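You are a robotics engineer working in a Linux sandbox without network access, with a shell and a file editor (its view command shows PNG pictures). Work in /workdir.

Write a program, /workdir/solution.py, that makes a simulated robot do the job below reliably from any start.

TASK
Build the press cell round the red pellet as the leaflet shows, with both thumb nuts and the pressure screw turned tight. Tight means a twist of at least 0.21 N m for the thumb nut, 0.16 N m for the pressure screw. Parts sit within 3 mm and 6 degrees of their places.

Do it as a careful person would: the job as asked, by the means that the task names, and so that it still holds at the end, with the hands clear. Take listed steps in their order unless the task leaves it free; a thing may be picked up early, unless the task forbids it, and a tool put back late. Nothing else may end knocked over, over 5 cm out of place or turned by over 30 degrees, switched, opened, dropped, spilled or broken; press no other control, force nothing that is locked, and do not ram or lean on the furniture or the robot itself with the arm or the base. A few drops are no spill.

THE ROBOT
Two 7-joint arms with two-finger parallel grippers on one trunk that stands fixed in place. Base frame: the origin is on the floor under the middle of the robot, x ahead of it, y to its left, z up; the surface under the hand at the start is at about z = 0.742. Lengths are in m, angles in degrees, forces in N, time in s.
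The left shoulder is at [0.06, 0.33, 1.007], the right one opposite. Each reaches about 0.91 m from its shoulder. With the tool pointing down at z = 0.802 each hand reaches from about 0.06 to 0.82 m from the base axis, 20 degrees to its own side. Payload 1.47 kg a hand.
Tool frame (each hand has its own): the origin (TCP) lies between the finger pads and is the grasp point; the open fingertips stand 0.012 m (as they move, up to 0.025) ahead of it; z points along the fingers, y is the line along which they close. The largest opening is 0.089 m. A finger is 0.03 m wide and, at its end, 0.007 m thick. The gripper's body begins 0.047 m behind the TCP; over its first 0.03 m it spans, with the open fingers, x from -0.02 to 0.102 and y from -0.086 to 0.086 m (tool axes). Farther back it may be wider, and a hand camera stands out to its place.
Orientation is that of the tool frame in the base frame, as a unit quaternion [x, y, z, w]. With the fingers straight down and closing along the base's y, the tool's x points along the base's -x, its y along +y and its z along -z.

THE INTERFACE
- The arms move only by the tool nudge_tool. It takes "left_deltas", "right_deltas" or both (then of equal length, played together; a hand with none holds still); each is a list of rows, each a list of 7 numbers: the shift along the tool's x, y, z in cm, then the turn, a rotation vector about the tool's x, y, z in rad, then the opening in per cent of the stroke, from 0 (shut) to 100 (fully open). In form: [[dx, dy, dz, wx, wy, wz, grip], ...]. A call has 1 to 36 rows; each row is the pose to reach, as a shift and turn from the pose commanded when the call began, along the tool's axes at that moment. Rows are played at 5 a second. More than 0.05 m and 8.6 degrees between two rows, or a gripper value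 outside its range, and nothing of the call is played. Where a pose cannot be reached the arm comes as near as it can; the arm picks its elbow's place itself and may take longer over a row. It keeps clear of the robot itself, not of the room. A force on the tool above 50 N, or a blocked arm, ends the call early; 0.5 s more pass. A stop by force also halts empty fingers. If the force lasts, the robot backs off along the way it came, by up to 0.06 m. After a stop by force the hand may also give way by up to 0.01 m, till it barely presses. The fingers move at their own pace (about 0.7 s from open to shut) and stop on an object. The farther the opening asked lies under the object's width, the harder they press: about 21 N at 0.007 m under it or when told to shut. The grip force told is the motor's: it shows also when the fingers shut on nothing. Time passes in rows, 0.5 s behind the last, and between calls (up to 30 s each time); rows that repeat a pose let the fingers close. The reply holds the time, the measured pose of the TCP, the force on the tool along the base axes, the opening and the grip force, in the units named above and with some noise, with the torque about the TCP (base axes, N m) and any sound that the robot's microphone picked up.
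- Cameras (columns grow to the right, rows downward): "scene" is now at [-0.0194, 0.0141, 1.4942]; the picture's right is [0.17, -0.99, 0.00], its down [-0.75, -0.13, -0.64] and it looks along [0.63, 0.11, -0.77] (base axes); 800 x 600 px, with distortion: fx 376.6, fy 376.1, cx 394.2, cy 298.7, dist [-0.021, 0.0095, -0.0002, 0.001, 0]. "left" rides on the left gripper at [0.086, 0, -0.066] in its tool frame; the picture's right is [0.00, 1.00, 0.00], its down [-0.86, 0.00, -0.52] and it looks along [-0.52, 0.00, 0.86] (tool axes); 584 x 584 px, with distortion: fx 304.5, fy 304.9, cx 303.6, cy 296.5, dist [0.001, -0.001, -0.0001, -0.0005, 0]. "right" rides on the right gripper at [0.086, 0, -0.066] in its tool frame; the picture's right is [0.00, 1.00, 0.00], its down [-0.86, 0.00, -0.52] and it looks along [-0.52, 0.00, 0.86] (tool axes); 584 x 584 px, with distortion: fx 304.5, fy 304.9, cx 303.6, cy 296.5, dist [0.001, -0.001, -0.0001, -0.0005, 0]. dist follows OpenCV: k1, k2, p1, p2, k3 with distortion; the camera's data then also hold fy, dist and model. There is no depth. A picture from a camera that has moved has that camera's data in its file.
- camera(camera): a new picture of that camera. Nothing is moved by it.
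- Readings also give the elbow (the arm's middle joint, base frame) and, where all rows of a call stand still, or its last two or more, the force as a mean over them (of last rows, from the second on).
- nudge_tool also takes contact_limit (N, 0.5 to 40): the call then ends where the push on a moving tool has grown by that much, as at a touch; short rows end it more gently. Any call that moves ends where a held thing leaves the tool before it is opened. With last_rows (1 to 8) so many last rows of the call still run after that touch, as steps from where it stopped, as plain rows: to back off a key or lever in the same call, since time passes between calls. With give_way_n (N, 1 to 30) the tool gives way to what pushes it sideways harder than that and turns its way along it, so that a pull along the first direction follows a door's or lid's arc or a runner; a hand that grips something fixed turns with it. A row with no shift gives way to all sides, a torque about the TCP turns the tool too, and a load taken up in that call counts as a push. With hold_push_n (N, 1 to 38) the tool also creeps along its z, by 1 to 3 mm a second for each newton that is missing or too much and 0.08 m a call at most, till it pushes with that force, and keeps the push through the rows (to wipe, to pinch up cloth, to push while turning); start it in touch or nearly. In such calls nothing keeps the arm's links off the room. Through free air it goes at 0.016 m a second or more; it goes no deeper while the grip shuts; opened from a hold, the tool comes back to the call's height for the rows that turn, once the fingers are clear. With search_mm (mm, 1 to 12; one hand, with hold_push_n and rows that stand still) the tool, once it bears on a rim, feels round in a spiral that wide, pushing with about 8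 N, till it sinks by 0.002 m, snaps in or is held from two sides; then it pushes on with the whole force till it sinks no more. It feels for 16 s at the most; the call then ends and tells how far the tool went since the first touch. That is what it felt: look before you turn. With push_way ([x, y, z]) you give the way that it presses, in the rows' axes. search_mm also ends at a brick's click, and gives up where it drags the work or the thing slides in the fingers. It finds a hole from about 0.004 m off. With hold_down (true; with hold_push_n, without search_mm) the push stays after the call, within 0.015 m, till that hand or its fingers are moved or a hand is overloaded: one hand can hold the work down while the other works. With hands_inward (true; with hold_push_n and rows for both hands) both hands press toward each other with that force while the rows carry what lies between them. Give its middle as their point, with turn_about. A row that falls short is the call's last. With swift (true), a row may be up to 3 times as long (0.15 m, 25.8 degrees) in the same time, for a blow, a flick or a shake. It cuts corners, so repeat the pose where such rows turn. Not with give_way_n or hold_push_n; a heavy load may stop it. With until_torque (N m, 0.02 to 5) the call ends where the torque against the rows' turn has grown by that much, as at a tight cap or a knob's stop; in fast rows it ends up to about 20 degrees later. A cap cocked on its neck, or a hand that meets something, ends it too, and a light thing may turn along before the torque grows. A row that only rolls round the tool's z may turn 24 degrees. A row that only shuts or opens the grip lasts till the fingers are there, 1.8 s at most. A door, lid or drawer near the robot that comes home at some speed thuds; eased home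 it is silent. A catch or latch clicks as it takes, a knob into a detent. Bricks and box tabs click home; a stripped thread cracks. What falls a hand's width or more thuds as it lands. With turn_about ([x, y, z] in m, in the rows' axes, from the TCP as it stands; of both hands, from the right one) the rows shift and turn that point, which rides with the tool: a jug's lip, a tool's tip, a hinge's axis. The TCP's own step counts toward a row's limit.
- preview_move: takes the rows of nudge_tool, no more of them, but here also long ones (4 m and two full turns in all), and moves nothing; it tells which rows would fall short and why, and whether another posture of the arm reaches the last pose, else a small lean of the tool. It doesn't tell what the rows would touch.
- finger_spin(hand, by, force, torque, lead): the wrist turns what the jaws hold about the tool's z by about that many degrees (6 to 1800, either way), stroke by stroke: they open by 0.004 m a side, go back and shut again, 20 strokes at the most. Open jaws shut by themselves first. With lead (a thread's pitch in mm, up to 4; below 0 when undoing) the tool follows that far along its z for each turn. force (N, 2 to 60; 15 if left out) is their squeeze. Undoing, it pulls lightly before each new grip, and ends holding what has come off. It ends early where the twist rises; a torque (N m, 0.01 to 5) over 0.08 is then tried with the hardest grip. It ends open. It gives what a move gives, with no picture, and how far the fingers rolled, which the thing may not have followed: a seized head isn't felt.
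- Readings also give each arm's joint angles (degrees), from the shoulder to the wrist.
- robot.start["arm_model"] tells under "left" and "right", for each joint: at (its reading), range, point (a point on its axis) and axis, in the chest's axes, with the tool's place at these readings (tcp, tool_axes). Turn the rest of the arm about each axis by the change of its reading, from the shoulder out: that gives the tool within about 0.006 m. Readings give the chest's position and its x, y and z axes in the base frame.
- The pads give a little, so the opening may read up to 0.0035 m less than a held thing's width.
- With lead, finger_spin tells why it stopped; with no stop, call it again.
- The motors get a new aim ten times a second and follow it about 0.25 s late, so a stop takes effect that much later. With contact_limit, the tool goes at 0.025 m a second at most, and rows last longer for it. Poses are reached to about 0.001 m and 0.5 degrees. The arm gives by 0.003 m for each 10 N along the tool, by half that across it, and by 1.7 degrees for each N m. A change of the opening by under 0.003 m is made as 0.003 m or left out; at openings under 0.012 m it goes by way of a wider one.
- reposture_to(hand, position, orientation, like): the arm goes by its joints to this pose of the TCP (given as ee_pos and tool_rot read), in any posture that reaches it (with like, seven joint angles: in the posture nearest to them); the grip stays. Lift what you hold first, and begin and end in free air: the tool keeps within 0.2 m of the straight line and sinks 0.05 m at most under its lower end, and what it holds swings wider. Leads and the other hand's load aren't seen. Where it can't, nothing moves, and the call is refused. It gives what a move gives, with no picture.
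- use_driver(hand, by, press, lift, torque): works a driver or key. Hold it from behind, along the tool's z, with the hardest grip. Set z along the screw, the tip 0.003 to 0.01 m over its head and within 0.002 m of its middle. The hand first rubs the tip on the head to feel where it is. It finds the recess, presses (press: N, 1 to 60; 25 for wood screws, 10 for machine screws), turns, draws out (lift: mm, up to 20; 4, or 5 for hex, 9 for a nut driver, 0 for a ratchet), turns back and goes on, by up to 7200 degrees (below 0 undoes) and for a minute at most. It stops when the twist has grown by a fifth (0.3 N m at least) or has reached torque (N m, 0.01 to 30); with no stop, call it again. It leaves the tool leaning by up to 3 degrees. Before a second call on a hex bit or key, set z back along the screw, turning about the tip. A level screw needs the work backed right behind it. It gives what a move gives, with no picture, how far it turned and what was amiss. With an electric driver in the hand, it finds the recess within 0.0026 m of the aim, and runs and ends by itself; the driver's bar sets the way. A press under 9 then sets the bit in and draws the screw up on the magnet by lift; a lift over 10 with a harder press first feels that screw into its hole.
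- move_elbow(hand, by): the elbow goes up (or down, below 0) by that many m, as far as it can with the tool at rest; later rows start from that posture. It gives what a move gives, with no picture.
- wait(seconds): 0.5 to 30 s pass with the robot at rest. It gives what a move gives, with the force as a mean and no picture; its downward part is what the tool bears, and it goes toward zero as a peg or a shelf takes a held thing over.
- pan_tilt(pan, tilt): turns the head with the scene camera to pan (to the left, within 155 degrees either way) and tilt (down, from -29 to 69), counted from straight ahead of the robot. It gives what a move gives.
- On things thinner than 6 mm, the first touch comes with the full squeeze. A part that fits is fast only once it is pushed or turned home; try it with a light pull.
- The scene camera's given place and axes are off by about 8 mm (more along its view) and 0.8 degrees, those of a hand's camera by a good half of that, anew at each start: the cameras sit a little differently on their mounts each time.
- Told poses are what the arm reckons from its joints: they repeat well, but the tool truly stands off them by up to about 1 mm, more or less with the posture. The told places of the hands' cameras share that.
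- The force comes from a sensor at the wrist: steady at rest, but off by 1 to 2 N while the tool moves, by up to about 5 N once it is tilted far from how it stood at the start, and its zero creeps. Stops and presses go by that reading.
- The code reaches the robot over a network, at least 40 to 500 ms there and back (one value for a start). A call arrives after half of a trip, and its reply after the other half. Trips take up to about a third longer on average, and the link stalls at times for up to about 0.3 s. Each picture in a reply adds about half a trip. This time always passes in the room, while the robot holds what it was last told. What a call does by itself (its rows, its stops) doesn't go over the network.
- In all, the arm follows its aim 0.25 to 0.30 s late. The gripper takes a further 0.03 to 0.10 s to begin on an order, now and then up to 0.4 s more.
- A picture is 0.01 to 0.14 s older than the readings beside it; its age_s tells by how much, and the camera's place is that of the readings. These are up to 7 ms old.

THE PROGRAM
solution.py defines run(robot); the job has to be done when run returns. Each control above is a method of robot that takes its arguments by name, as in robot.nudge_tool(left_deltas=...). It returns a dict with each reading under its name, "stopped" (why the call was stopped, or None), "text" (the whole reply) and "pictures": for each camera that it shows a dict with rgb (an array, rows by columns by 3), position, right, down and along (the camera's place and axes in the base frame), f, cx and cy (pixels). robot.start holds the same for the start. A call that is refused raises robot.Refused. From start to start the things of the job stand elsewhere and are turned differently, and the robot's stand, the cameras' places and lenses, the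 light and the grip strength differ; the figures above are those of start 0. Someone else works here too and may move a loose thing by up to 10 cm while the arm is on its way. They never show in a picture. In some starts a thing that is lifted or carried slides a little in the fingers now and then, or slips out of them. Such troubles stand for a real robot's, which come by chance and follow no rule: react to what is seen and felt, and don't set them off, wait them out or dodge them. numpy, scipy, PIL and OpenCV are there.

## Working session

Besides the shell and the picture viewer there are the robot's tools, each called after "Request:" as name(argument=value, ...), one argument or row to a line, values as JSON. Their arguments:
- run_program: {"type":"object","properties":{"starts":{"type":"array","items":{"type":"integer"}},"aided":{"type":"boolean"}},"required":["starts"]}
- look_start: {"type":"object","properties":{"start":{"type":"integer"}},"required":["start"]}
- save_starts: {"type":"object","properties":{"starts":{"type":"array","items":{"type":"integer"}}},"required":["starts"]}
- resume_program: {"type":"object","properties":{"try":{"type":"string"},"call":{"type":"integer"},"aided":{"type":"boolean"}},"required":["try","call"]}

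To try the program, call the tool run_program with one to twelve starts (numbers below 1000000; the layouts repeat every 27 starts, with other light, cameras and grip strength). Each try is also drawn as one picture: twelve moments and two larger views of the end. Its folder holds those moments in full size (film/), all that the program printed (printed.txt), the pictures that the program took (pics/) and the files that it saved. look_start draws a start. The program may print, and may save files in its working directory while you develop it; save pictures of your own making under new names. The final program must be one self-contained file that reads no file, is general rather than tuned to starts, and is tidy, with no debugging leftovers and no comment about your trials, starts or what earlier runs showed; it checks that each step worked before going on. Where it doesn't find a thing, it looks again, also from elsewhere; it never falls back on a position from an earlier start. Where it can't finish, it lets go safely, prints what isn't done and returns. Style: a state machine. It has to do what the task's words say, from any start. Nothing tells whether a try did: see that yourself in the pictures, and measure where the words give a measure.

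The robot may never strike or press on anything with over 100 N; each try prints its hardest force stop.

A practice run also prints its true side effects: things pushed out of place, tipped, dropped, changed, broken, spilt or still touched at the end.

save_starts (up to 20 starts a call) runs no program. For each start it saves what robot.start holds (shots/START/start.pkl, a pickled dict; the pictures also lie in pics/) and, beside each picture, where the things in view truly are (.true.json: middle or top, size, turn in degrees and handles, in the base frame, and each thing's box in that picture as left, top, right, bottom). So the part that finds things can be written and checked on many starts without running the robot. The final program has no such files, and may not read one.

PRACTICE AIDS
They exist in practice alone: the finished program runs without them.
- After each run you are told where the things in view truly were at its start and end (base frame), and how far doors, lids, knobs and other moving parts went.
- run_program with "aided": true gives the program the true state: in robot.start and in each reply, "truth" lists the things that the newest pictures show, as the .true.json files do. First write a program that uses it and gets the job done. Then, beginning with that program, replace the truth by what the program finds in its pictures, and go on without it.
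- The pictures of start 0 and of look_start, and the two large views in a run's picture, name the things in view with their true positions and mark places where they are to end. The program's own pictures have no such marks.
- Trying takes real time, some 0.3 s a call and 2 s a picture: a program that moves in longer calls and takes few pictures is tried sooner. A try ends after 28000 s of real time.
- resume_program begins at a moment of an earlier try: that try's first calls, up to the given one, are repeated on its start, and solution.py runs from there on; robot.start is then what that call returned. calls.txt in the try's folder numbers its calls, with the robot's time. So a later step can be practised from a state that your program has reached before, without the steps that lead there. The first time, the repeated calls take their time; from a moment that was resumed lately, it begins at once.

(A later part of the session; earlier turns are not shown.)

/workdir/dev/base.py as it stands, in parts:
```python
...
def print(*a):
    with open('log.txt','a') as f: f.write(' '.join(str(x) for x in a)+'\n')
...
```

```bash
cd /workdir && sed -n 955,1564p solution.py
```

```text
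# --------------------------------------------------------------------- the job

@dataclass(eq=False)
class Step:
    """One picture of the leaflet; heights are those of the part's underside over the bench, in mm."""
    kind: Kind
    side: str  # the tray that it comes from
    guide: Kind  # the part that it goes into or over
    entry: float  # where it first meets its guide
    stop: float  # where the hand sets it down
    seat: float  # where it ends
    x: float = 0.0  # its place along the frame
    pitch: float = 0.0
    torque: float = 0.0

    def __post_init__(self):
        for name in ("entry", "stop", "seat", "x", "pitch"):
            setattr(self, name, getattr(self, name) * MM)
        self.inside = self.stop + min(6.5 * MM, 0.45 * (self.entry - self.stop))  # a touch under this is past the rim


LEAFLET = [Step(LOWER_INSULATOR, "left", FRAME, 15, 11.8, 12),
           Step(ANVIL, "left", LOWER_INSULATOR, 25.5, 20.8, 21),
           Step(SLEEVE, "left", ANVIL, 47.5, 32.5, 33),
           Step(JACKET, "left", SLEEVE, 66.5, 36.7, 37),
           Step(PELLET, "left", SLEEVE, 67, 63.5, 48),
           Step(PLUNGER, "left", SLEEVE, 66.5, 57.5, 58),
           Step(UPPER_INSULATOR, "left", PLUNGER, 88, 82.4, 83),
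           Step(BRIDGE, "right", FRAME, 134, 105.7, 106),
           *(Step(WASHER, "right", FRAME, 134, 121, 118, x) for x in POSTS),
           *(Step(NUT, "right", FRAME, 134, 128.8, 121.7, x, pitch=1.25, torque=0.21) for x in POSTS),
           Step(SCREW, "right", BRIDGE, 124, 103.4, 98, pitch=1.5, torque=0.16)]
EASIEST_FIRST = [PELLET, JACKET, SLEEVE, LOWER_INSULATOR, UPPER_INSULATOR, PLUNGER, ANVIL,
                 BRIDGE, SCREW, NUT, WASHER]
LOOKOUTS = {"frame": [(0.58, 0.04), (0.50, 0.15), (0.50, -0.08), (0.62, 0.2)],
            "left": [(0.63, 0.31), (0.63, 0.18), (0.63, 0.44), (0.48, 0.3), (0.48, 0.1),
                     (0.6, -0.03), (0.38, 0.22), (0.48, 0.5), (0.71, 0.2), (0.71, 0.4)],
            "right": [(0.63, -0.18), (0.62, -0.06), (0.63, -0.32), (0.48, -0.25), (0.48, -0.05),
                      (0.6, 0.12), (0.38, -0.22), (0.55, -0.5), (0.71, -0.15), (0.71, -0.35)]}
# Where a part that meets the rim of its guide is tried next: x and y in mm, yaw in degrees.
OFFSETS = [0.36 * np.sqrt(i) * heading(137.5 * i) for i in range(26)]
TWISTS = [(0, 0, 0.5), (0, 0, -0.5)]
EASY_REACH = 0.665
NEAR_POST = np.array([0.43, 0.0, 0.0])
FAR_EDGE_X = 0.77
FINGER_ROOM = 0.012
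LEAST_PITCH, MOST_PITCH = -24, 60  # beyond these the camera or the wrist comes too near the bench
TOLERANCE = 0.003
MOST_VISITS = 30


class Failure(Exception):
    pass


class Job:
    """The state machine: each state is a method that returns the next one."""

    def __init__(self, robot):
        self.robot = robot
        self.arms = {side: Arm(robot, side) for side in ("left", "right")}
        self.side = "left"  # the arm at work
        self.todo = list(LEAFLET)
        self.frame = None
        self.fitted = []  # (step, its pose on the frame)
        self.loose = []  # (kind, pose) as last seen
        self.pegs = []  # places that washers were taken from
        self.rims = []  # places on the tray's rim near the wanted part
        self.decoys = []  # (kind, place) of what only looks like a part
        self.vacant = []  # flat places that parts were taken from
        self.snags = []  # poses of the tool at which it failed to take the wanted part
        self.upset = False  # whether parts may have tumbled
        self.leads = []  # places where the wanted part may lie
        self.part = None  # where that part lies, or lay
        self.held = None  # its pose in the tool's axes
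        self.sight = np.zeros(3)  # how far from that pose the camera showed it before it was lifted
        self.aim = None  # the point of the bench under its place, from its being carried there until it is inspected
        self.slack = []  # threaded parts whose twist stayed too low
        self.visits = Counter()

    def run(self):
        state = self.prepare
        while state:
            self.visits[state.__name__, len(self.todo)] += 1
            try:
                if self.visits[state.__name__, len(self.todo)] > MOST_VISITS:
                    raise Failure(f"no progress in '{state.__name__}'")
                state = state()
            except Slipped:
                state = self.lost
            except Exception as failure:  # whatever went wrong, the hands have to let go safely
                state = self.give_up(failure)

    # ---- what is known

    @property
    def step(self):
        return self.todo[0]

    @property
    def arm(self):
        return self.arms[self.side]

    def cell(self):
        """The frame and the parts on it, as (shape, pose)."""
        if self.frame is None:
            return []
        return [(FRAME.shape, self.frame)] + [(step.kind.shape, self.frame @ pose) for step, pose in self.fitted]

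    def posts(self):
        return [self.frame.outer([x * MM, 0, 0]) for x in POSTS]

    def frame_is_near(self):
        return (all(apart(post, self.arms["right"].shoulder) < EASY_REACH for post in self.posts())
                and apart(self.frame.pos, self.arms["left"].shoulder) < EASY_REACH)

    def obstacles(self):
        things = self.cell() + [(kind.shape, pose) for kind, pose in self.loose]
        things += [(PEG, Pose.upright(at)) for at in self.pegs]
        rims = [(x, y, 4 * MM, BENCH_Z + TRAY_RIM - 3 * MM) for x, y, _ in self.rims]
        return rims + [(*pose.outer([x, 0, 0])[:2], radius, pose.pos[2] + top)
                       for shape, pose in things for x, _, radius, _, top in shape.tubes]

    def snags_at(self, place):
        return [snag for snag in self.snags if apart(snag.pos, place) < 0.012]

    def room(self, tool, width, place):
        """How free the hand stands over a place: of things beside it, of the leaflet and of the wrist's stop."""
        gap = clearance(tool, width, [pillar for pillar in self.obstacles() if apart(pillar, place) > 0.008])
        overhang = max(0.0, tool.outer(CAMERA_TIP)[0] - FAR_EDGE_X)
        overturn = max(0.0, abs(self.arm.swivel(tool.pos, lean_and_yaw(tool.rot)[1]) - 180) - 155)
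        snags = sum(np.prod(np.diag(snag.rot.T @ tool.rot) ** [0, 4, 20]) for snag in self.snags_at(place))
        return min(gap, 0.03) - overhang - overturn - 0.05 * snags

    def best_yaw(self, pos, width, yaws=None):
        arm, usual = self.arm, self.arm.sideways(pos)
        return max(arm.azimuth(pos) + arm.SWIVELS if yaws is None else yaws,
                   key=lambda yaw: self.room(arm.stance(pos, yaw), width, pos) - 2e-5 * abs(wrapped(yaw - usual)))

    def use(self, side):
        """Leaves the bench to one arm."""
        self.side = side
        self.arms["right" if side == "left" else "left"].park()

    def use_arm_for(self, place):
        """Changes over to the other arm where the one at work would have to stretch."""
        if apart(place, self.arm.shoulder) > EASY_REACH:
            self.use(min(self.arms, key=lambda side: apart(place, self.arms[side].shoulder)))

    def look(self):
        picture = self.arm.look()
        if self.held is not None:
            picture.covers = [(self.step.kind.shape, picture.tool @ self.held)]
        return picture

    def other_yaw(self, pos, yaw):
        swivel = self.arm.swivel(pos, yaw)
        return yaw + (60 if swivel < 90 or 180 < swivel < 270 else -60)

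    def two_views(self, pos, yaw, over=TRAVEL_Z):
        """Two pictures of what lies under a place, from different sides; the hand ends at this yaw."""
        pictures = []
        for angle in (self.other_yaw(pos, yaw), yaw):
            self.arm.travel(pos, angle, over)
            pictures.append(self.look())
        return pictures

    def measure_frame(self, pictures, guess):
        """Takes the frame's place from the pictures; tells whether they show it near the guess."""
        guess = Pose(at_height(guess.pos, BENCH_Z), guess.rot)
        on_it = [(step.kind.shape, guess @ pose) for step, pose in self.fitted]
        match = fit([picture.behind(on_it) for picture in pictures], FRAME.shape, guess,
                    (4, 4, 0.5, 0, 0, 3), (8, 5, 3, 2, 1.5))
        if match.score > 0.35:
            self.frame = match.pose
        return match.score > 0.35

    # ---- getting ready

    def prepare(self):
        for arm in self.arms.values():
            arm.take_posture()
        for arm in self.arms.values():
            for swivel in (90, 50, 130):
                arm.travel(arm.home, arm.sideways(arm.home, swivel))
                if arm.calibrate_camera():
                    break
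            else:
                raise Failure(f"the {arm.side} camera does not show the fingers")
        self.use("left")
        return self.find_frame

    def find_frame(self):
        """Looks for the frame, or for the bridge once that covers it."""
        arm, known = self.arm, [] if self.frame is None else [self.frame]
        kind, z = next(((BRIDGE, step.seat) for step, _ in self.fitted if step.kind is BRIDGE), (FRAME, 0.0))
        for lookout in [pose.pos for pose in known] + LOOKOUTS["frame"]:
            pos = at_height(lookout, 0.98 + z / 2)
            arm.travel(pos, arm.sideways(pos), pos[2])
            for guess in spot(self.look(), kind, arm.mat, at_height(pos, BENCH_Z + z), 0.2)[:1] + known:
                if self.frame is not None and abs(wrapped(guess.yaw - self.frame.yaw)) > 90:
                    guess = guess @ Pose.upright([0, 0, 0], 180)
                pos = at_height(guess.pos, self.headroom())
                if self.measure_frame(self.two_views(pos, arm.sideways(pos), pos[2]), guess):
                    if self.held is not None:
                        return self.carry if self.frame_is_near() else self.set_down
                    if self.aim is not None:
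                        return self.inspect
                    return self.find_part if self.frame_is_near() else self.draw_frame
            known = []
        return self.find_frame

    def draw_frame(self):
        """Slides the frame, by one post, to where both arms reach all of it."""
        arm, post = min(((arm, post) for arm in self.arms.values() for post in self.posts()),
                        key=lambda pair: pair[1][0] + 5 * max(0.0, apart(pair[1], pair[0].shoulder) - 0.69))
        self.use(arm.side)
        along = self.frame.inner(post)
        hold = at_height(post, BENCH_Z + FRAME.grip + tip_ahead(FRAME.span))
        yaw = self.best_yaw(hold, 0.05)
        arm.opening = 0.05
        arm.travel(at_height(hold, TRAVEL_Z), yaw)
        if not self.measure_frame([self.look()], self.frame):
            return self.find_frame
        hold = at_height(self.frame.outer(along), hold[2])
        arm.settle(arm.stance(at_height(hold, 0.91), yaw))
        if not arm.feel(hold - arm.pose.pos, 5) and arm.take(FRAME.span):
            corner = np.array([min(hold[0], NEAR_POST[0]), hold[1], hold[2] + 1.5 * MM])
            for goal in (corner, at_height(NEAR_POST, corner[2])):
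                arm.move(arm.stance(goal, yaw), 0.008)
            arm.shift(-1.5 * MM * UP)
        arm.jaws(0.05)
        self.frame = Pose(self.frame.pos + at_height(arm.pose.pos - hold, 0), self.frame.rot)
        arm.rise(TRAVEL_Z)
        return self.find_frame

    # ---- fetching a part

    def candidates(self, picture, kind):
        """Where a picture taken from a lookout shows parts of a kind, the likeliest first."""
        mat, around = self.arm.mat, at_height(picture.tool.pos, BENCH_Z + kind.rest)
        poses = spot(picture, kind, mat, around, 0.17)
        if self.upset and kind is self.step.kind and kind.round and kind.tints is not STEEL:
            poses += spot_colour(picture, kind, mat, around, 0.17)
        ignored = [at for decoy, at in self.decoys if decoy is kind] + ([] if self.upset else self.pegs)
        poses = [pose for pose in poses if all(apart(pose.pos, at) > 0.008 for at in ignored)]
        poses.sort(key=lambda pose: any(apart(pose.pos, at) < 0.008 for at in self.pegs))  # likely an empty peg
        return [pose for pose in poses  # far back and off the mat, it is one of the leaflet's drawings
                if pose.pos[0] < FAR_EDGE_X + 0.05 or floor_near([picture], mat, pose.pos, kind.girth / 2) == BENCH_Z]

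    def find_part(self):
        """Goes from lookout to lookout until the wanted part shows; notes its neighbours on the way."""
        if not self.todo:
            return self.withdraw
        self.use(self.step.side)
        arm, kind = self.arm, self.step.kind
        wanted = Counter(step.kind for step in self.todo if step.side == self.step.side)
        last_seen = [pose.pos for other, pose in self.loose if other is kind]
        arm.opening = STROKE
        for lookout in self.leads + last_seen[:1] + LOOKOUTS[self.step.side]:
            pos = at_height(lookout, TRAVEL_Z)
            arm.travel(pos, arm.sideways(pos, 60))
            picture = self.look().behind(self.cell())
            seen = []
            for other in (other for other in EASIEST_FIRST if wanted[other]):
                for pose in self.candidates(picture, other)[:wanted[other]]:
                    seen.append((other, pose))
                    picture.covers.append((other.shape, pose))
            self.loose = seen + [entry for entry in self.loose if entry[0] not in dict(seen) and entry[0] is not kind]
            if kind in dict(seen):
                _, self.part = self.loose.pop([other for other, _ in seen].index(kind))
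                self.use_arm_for(self.part.pos)
                return self.examine
        self.decoys, self.upset = [], True
        return self.inspect

    def examine(self):
        """Measures the part from close by, ending with the hand turned as it is to take it."""
        arm, kind = self.arm, self.step.kind
        yaws = None if kind.round else [self.part.yaw, self.part.yaw + 180]
        yaw = self.best_yaw(self.grasp_pose().pos, kind.span + FINGER_ROOM, yaws)
        by_frame = any(apart(self.part.pos, post) < 0.085 for post in self.posts())
        pictures = self.two_views(at_height(self.part.pos, 0.9 if by_frame else LOOK_Z), yaw)
        pictures = [picture.behind(self.cell()) for picture in pictures]
        match = measure_loose(pictures, kind, arm.mat, self.part)
        if is_lookalike(pictures, kind, arm.mat, self.part, match.score):
            return self.dismiss
        tumbled = self.upset and kind.round and measure_tumbled(pictures, kind, arm.mat, self.part.pos, match)
        if tumbled and tumbled.tilt > 8:
            self.part, self.rims = tumbled, rims_near(pictures, kind, arm.mat, tumbled)
            return self.rescue
        if tumbled:
            match = measure_loose(pictures, kind, arm.mat, Pose.upright(tumbled.pos))
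        if match.score < 0.25:
            return self.dismiss
        self.part = Pose.upright(match.pose.pos, yaw if kind.round else yaw + wrapped(match.pose.yaw - yaw, 180))
< truncated lines 298-318 >
...t - kind.grip, 4 * MM) else self.miss

    def miss(self):
        """Gets clear after a grasp has failed; every third time, other things that look right get their turn."""
        self.upset = True
        self.arm.shift(0.035 * UP)
        self.arm.rise(LOOK_Z)
        return self.find_part if len(self.snags) % 3 else self.dismiss

    def dismiss(self):
        """Notes that what was looked at is not the wanted part."""
        self.decoys.append((self.step.kind, self.part.pos))
        return self.find_part

    def rescue(self):
        """Takes a part that has tumbled or is hemmed in; best across its axis, the camera on the side of its top."""
        arm, kind, tilt = self.arm, self.step.kind, self.part.tilt
        waist, along = self.part.outer(kind.waist * UP), bearing(-self.part.rot[:, 2])
        forward, corner = np.clip(MOST_PITCH - tilt, LEAST_PITCH, 0), 0.0
        if kind is PELLET and tilt > 45:  # so small a part only reaches down to the floor from the pads' corner
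            forward, corner = 0.0, 8 * MM
        hover, choices = waist + 0.06 * UP, []
        for skew, pitch, slide in product(range(-180, 180, 5), {forward, 0.6 * forward, 0.0}, (0, -8 * MM, 8 * MM)):
            rot = arm.stance(hover, along + skew, pitch).rot
            tool = Pose(waist + rot @ [slide, 0, 7 * MM - tip_ahead(kind.girth)], rot)
            back, aside, _ = heading(tilt)[1] * (heading(skew) - heading(0))
            cost = (0.06 * aside ** 2 - 0.01 * back + 1e-4 * pitch + 0.009 * (pitch > forward)
                    + 0.35 * abs(slide - corner) + arm.overreach(hover, lean_and_yaw(rot)[0]))
            choices.append((min(self.room(tool, kind.girth + FINGER_ROOM, waist), 0.01) - cost, skew, tool))
        _, skew, tool = max(choices, key=lambda choice: choice[0])
        arm.travel(at_height(waist, max(LOOK_Z, arm.pose.pos[2])), along + skew)
        if not self.close_on(tool, kind.girth, kind.girth / 2 + 7 * MM, 12 * MM):
            return self.miss
        rot = turn(UP * wrapped(skew, 180)) @ self.part.rot  # the pads square it as they close
        self.held = arm.pose.inverse() @ Pose(waist - kind.waist * rot[:, 2], rot)
        arm.shift(0.03 * UP, 0.01)
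        return self.set_down

    def close_on(self, tool, span, depth, slack):
        """Lowers the open jaws round a part that reaches so deep between them; tells whether they then hold it."""
        arm, above = self.arm, (depth + 8 * MM) * UP
        hover = Pose(tool.pos + above, tool.rot)
        opening = span + FINGER_ROOM / (2 if self.snags_at(tool.pos) else 1)
        arm.opening, self.leads = opening, [tool.pos]
        if not arm.move(hover, contact_limit=10) and arm.settle(hover):
            if not arm.feel(-above, pace=1.5 * MM):
                arm.settle(tool)
            if arm.pose.pos[2] < tool.pos[2] + slack and arm.take(span):
                return True
            arm.jaws(opening)
        self.snags.append(tool)
        return False

    def lift(self):
        arm, kind = self.arm, self.step.kind
        held = arm.pose.inverse() @ self.part
        self.held = Pose(held.pos * [1, 0, 1], turn([0, lean_of(held), 0]) @ DOWN)
        picture = arm.look()
        match = measure_held(picture, kind, self.held)
        sight = picture.tool.inner(match.pose.pos) - self.held.pos
        self.sight = sight.clip(-2.5 * MM, 2.5 * MM) * (match.score > 0.25)
        if kind not in (PLUNGER, WASHER, SCREW):
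            self.vacant.append(self.part.pos)
        if kind is WASHER and abs(self.part.pos[2] - BENCH_Z - kind.rest) < MM:
            self.pegs.append(self.part.pos)
        arm.shift(0.03 * UP, 0.01)
        return self.carry

    def see_hold(self, picture):
        """Measures anew how the part sits in the fingers; tells whether it has slid."""
        match = measure_held(picture.bare(), self.step.kind, Pose(self.held.pos + self.sight, self.held.rot))
        held = picture.tool.inverse() @ match.pose
        held.pos -= self.sight
        slid = match.score > 0.25 and (abs(held.pos[2] - self.held.pos[2]) > 1.3 * MM
                                       or abs(lean_of(held) - lean_of(self.held)) > 3)
        if slid:
            self.held = held
        return slid

    def lost(self):
        """Gets clear of a part that has slipped out, and lets it come to rest."""
        arm = self.arm
        self.held, self.aim, self.upset, self.leads = None, None, True, [arm.pose.pos] + self.leads
        arm.rise(TRAVEL_Z)
        arm.jaws(STROKE)
        self.robot.wait(seconds=3)
        return self.inspect if apart(arm.pose.pos, self.frame.outer([self.step.x, 0, 0])) < 0.05 else self.find_part

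    def resting_stance(self):
        """Where the tool stands the held part, as upright as it can turn it, on a place that has room for the hand."""
        arm, kind = self.arm, self.step.kind
        if not kind.round:
            return self.part @ self.held.inverse()
        pitch = np.clip(-lean_of(self.held), LEAST_PITCH, MOST_PITCH)
        places = [place for place in self.vacant if 0.5 < apart(place, arm.shoulder) < 0.73]
        choices = []
        for place in places or [at_height(self.part.pos, BENCH_Z + TRAY_FLOOR)]:
            for rank, swivel in enumerate((180, 160, 200, 140, 220) if pitch > 5 else (110, 250, 70, 290)):
                rot = arm.stance(place + 0.04 * UP, arm.azimuth(place) + swivel, pitch).rot
                waist, foot = rot @ self.held.outer(kind.waist * UP), rot @ self.held.pos
                tool = Pose(place - at_height(waist, min(foot[2], -0.025)), rot)
                room = clearance(tool, arm.width + FINGER_ROOM, self.obstacles())
                choices.append((min(room, 0.015) - 0.03 * abs(apart(place, arm.shoulder) - 0.58) - 3e-4 * rank, tool))
        return max(choices, key=lambda choice: choice[0])[1]

    def set_down(self):
        """Puts the part down, to take it anew."""
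        arm, kind, tool, over = self.arm, self.step.kind, self.resting_stance(), self.headroom()
        arm.travel(at_height(tool.pos, over), lean_and_yaw(tool.rot)[1], over)
        arm.move(Pose(at_height(tool.pos, over), tool.rot))
        arm.settle(Pose(tool.pos + 0.015 * UP, tool.rot))
        arm.feel(-0.036 * UP)
        self.leads = [(arm.pose @ self.held).outer(kind.waist * UP)]
        self.held, self.aim, self.upset = None, None, True
        arm.jaws(arm.width + FINGER_ROOM)
        arm.shift((kind.height + 0.01) * UP, 0.015)
        arm.move(Pose(at_height(arm.pose.pos, TRAVEL_Z), arm.pose.rot))
        arm.move(arm.stance(arm.pose.pos, arm.yaw))
        return self.find_part if self.frame_is_near() else self.draw_frame

    # ---- fitting it

    def headroom(self):
        """A height at which the hand, with what it holds, passes over the cell."""
        return TRAVEL_Z if self.held is None else max(TRAVEL_Z, BENCH_Z + FRAME.height + self.held.pos[2] + 0.025)

    def carry(self):
        """Takes the part over its place, and measures that place from close by."""
        arm, step, kind = self.arm, self.step, self.step.kind
        place = self.frame.outer([step.x, 0, step.stop + self.held.pos[2]])
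        yaws = None if kind.round else [self.frame.yaw, self.frame.yaw + 180]
        yaw = self.best_yaw(place, kind.span + FINGER_ROOM, yaws)
        over = self.headroom()
        arm.travel(at_height(place, over), self.other_yaw(place, yaw), over)
        picture = self.look()
        self.see_hold(picture)
        if not self.measure_frame([picture], self.frame):
            return self.find_frame
        hover = max(LOOK_Z, BENCH_Z + step.entry + self.held.pos[2] + 0.035)
        pictures = self.two_views(at_height(self.frame.outer([step.x, 0, 0]), hover), yaw, over)
        self.see_hold(pictures[-1])
        if not self.measure_frame(pictures, self.frame):
            return self.find_frame
        axis = self.frame.outer([step.x, 0, 0])
        for guide in (cover for cover in self.cell()[1:] if cover[0] is step.guide.shape):
            others = [cover for cover in self.cell()[1:] if cover[0] is not guide[0]]
            match = fit([picture.behind(others) for picture in pictures], *guide, (2, 2, 1, 0, 0, 0))
            axis = (match.pose if match.score > 0.25 else guide[1]).pos
        if not kind.round:
            yaw += wrapped(self.frame.yaw - yaw, 180)
        self.aim = Pose.upright(at_height(axis, BENCH_Z), yaw)
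        return self.seat

    def height(self):
        """That of the held part's underside over the bench."""
        return (self.arm.pose @ self.held).pos[2] - BENCH_Z

    def seat(self):
        """Lowers the part by touch; where it meets a rim, lifts it and tries a little aside."""
        arm, step, kind = self.arm, self.step, self.step.kind
        first_round = self.visits["seat", len(self.todo)] % 2
        offsets = OFFSETS[:1] + ([] if kind.round else TWISTS) + OFFSETS[1:]
        marks = [(0, 0, 0)] if kind.round else [(x * MM, 0, 0) for x in POSTS]
        for x, y, twist in offsets[:10] if first_round else offsets:
            start = Pose.upright([x * MM, y * MM, step.entry + 4 * MM], twist)
            arm.settle(self.aim @ start @ self.held.inverse(), self.held.outer(marks))
            touched = arm.feel((step.stop - 6 * MM - self.height()) * UP, 3 if kind.round else 2)
            if step.stop + 2.5 * MM < self.height() < step.entry - 5 * MM:
                touched = arm.feel((step.stop - 6 * MM - self.height()) * UP, 6)
            if touched and self.height() < step.inside:
                return self.start_thread if step.torque else self.centre
            arm.shift((step.entry + 5 * MM - self.height()) * UP, 0.006)
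            if self.see_hold(self.look()) or not touched:
                return self.carry
        return self.carry if first_round else self.set_down

    def centre(self):
        """Slides a part of the stack onto the frame's axis, so that the plays of the parts do not add up."""
        arm, step = self.arm, self.step
        if step.kind.round and step.kind is not PELLET and not step.x:
            part = Pose.upright(at_height(self.frame.pos, BENCH_Z + self.height() + 0.5 * MM), self.aim.yaw)
            if apart(part.pos, (arm.pose @ self.held).pos) > 0.4 * MM:
                arm.settle(part @ self.held.inverse(), self.held.pos[None])
        return self.release

    def knob_grip(self, yaw):
        """Where the tool stands to turn the threaded part."""
        kind = self.step.kind
        return self.arm.stance(self.part.pos + (kind.grip + tip_ahead(kind.span)) * UP, yaw)

    def start_thread(self):
        self.part = Pose.upright(at_height((self.arm.pose @ self.held).pos, BENCH_Z + self.step.stop))
        self.held = None
        return self.run_down

    def regrip(self):
        """Puts the open jaws round a threaded part that still stands too high."""
        arm = self.arm
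        arm.opening = self.step.kind.span + FINGER_ROOM
        tool = self.knob_grip(arm.yaw)
        arm.settle(Pose(tool.pos + 0.02 * UP, tool.rot))
        return self.release if arm.feel(-0.02 * UP) else self.run_down

    def run_down(self):
        """Spins the part down its thread until the twist rises."""
        arm, step = self.arm, self.step
        ahead, snug = 360 * (self.part.pos[2] - BENCH_Z - step.seat) / step.pitch, False
        while ahead > -1440 and not snug:
            snug, rolled = arm.spin(np.clip(ahead + 270, 360, 1080), 1.35 * step.torque, step.pitch)
            ahead -= max(rolled, 90)
            self.part.pos[2] = BENCH_Z + step.seat + max(ahead, 0) * step.pitch / 360
            arm.settle(self.knob_grip(arm.yaw))
        return self.tighten

    def tighten(self):
        """Turns on in small steps until the wrist, at rest, reads more than the twist asked for."""
        arm, step = self.arm, self.step
        best = 0.0
        for _ in range(5):
            arm.jaws(step.kind.span + FINGER_ROOM)
            arm.settle(self.knob_grip(arm.azimuth(self.part.pos) + 240))
            zero = arm.twist
            if not arm.take(step.kind.span):
                break
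            for _ in range(10):
                arm.roll(2.5, 2)
                best = max(best, arm.twist - zero)
                if best > 1.25 * step.torque:
                    return self.release
            if best < step.torque / 2:
                return self.run_down
            arm.roll(140, 6)
        if best < step.torque:
            self.slack.append(f"the {step.kind.name} holds a twist of only {best:.2f} N m")
        return self.release

    def release(self):
        arm, step = self.arm, self.step
        self.held = None
        arm.jaws(step.kind.span + FINGER_ROOM)
        arm.shift((step.entry - step.stop + step.kind.height - step.kind.grip + 0.005) * UP, 0.015)
        return self.inspect

    def inspect(self):
        """Looks whether the part sits at its place; if it does not, it is worked on again or searched for."""
        arm, step, kind = self.arm, self.step, self.step.kind
        pos = self.frame.outer([step.x, 0, max(LOOK_Z - BENCH_Z, step.entry + kind.height + 0.048)])
        arm.opening = 0.07
        pictures = self.two_views(pos, self.best_yaw(pos, 0.07) if self.aim is None else self.aim.yaw)
        self.aim = Pose.upright(at_height(pos, BENCH_Z), arm.yaw)
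        seat = Pose.upright([step.x, 0, step.seat])
        newcomer = [(kind.shape, self.frame @ seat)]
        if not self.measure_frame([picture.behind(newcomer) for picture in pictures], self.frame):
            return self.find_frame
        place, pictures = self.frame @ seat, [picture.behind(self.cell()) for picture in pictures]
        if kind is PELLET:
            match = Match(place, pellet_share(pictures, arm.mat, place), 1.0)
        else:
            match = measure_seated(pictures, kind, place, step.entry - step.seat)
        self.part, miss = match.pose, place.inner(match.pose.pos)
        if match.score < 0.25:
            self.aim = None
            return self.find_part
        if step.torque and miss[2] > TOLERANCE:
            return self.regrip
        self.aim = None
        if not step.torque and np.linalg.norm(miss) > TOLERANCE:
            return self.examine
        self.fitted.append((self.todo.pop(0), self.frame.inverse() @ match.pose))
        self.leads, self.snags, self.rims = [], [], []
        return self.find_part

    # ---- the end

    def withdraw(self):
        for arm in self.arms.values():
            arm.park()
        for fault in self.slack:
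            print("Not done:", fault)

    def give_up(self, failure):
        print("Stopped:", failure)
        print("Not done:", ", ".join(step.kind.name for step in self.todo))
        with suppress(Slipped, self.robot.Refused):
            if self.held is not None:
                self.set_down()
        with suppress(self.robot.Refused):
            self.arm.jaws(self.arm.width + FINGER_ROOM)
            self.withdraw()


def run(robot):
    Job(robot).run()
```

```bash
cd /workdir && cut -c1-170 runs/055_start231/calls.txt | head -5; grep -n "wait\|finger_spin" runs/055_start231/calls.txt | cut -c1-200; echo; grep -n "wait\|finger_spin" runs/055_start224/calls.txt | cut -c1-200; ls runs/055_start231 | head; ls runs | grep 055
```

```text
1 2.8 s reposture_to
2 8.4 s reposture_to
3 9.8 s nudge_tool
4 10.1 s camera
5 12.2 s nudge_tool
166:166 310.5 s wait
323:323 620.0 s wait
442:442 916.2 s finger_spin
444:444 978.8 s finger_spin
446:446 1003.4 s finger_spin
494:494 1155.0 s finger_spin
497:497 1218.0 s finger_spin
499:499 1243.1 s finger_spin
537:537 1315.4 s wait
668:668 1712.6 s finger_spin
672:672 1754.1 s finger_spin

396:396 732.1 s wait
435:435 869.8 s finger_spin
437:437 931.2 s finger_spin
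439:439 956.2 s finger_spin
477:477 1094.8 s finger_spin
480:480 1157.7 s finger_spin
482:482 1181.7 s finger_spin
528:528 1335.1 s finger_spin
530:530 1372.1 s finger_spin
calls.txt
film
film.png
pics
printed.txt
solution.py
055_start223
055_start224
055_start225
055_start226
055_start227
055_start228
055_start229
055_start230
055_start231
055_start232
055_start233
055_start234
```

```bash
cd /workdir && cat > /tmp/sheet.py <<'E'
import sys,glob,os
from PIL import Image, ImageDraw
run=sys.argv[1]; ranges=[tuple(map(int,a.split('-'))) for a in sys.argv[3:]]
calls=[l.split() for l in open(run+'/calls.txt')]
cams=[int(c[0]) for c in calls if c[3]=='camera']
pics=sorted(glob.glob(run+'/pics/*.png')+glob.glob(run+'/pics/*.jpg'))[3:]
print(len(cams),len(pics))
sel=[(c,p) for c,p in zip(cams,pics) if any(a<=c<=b for a,b in ranges)]
n=len(sel); cols=5; S=380
im=Image.new('RGB',(cols*S,((n+cols-1)//cols)*S))
for i,(c,p) in enumerate(sel):
    t=Image.open(p).convert('RGB').resize((S,S)); ImageDraw.Draw(t).text((4,4),f"{c} {os.path.basename(p)}",fill=(255,255,0))
    im.paste(t,((i%cols)*S,(i//cols)*S))
im.save(sys.argv[2]); print(n)
E
python3 /tmp/sheet.py runs/055_start231 /tmp/s231a.png 158-185 315-342; python3 /tmp/sheet.py runs/055_start231 /tmp/s231b.png 528-690; python3 /tmp/sheet.py runs/055_start224 /tmp/s224.png 385-420
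```

```text
156 156
12
156 156
22
136 136
8
```

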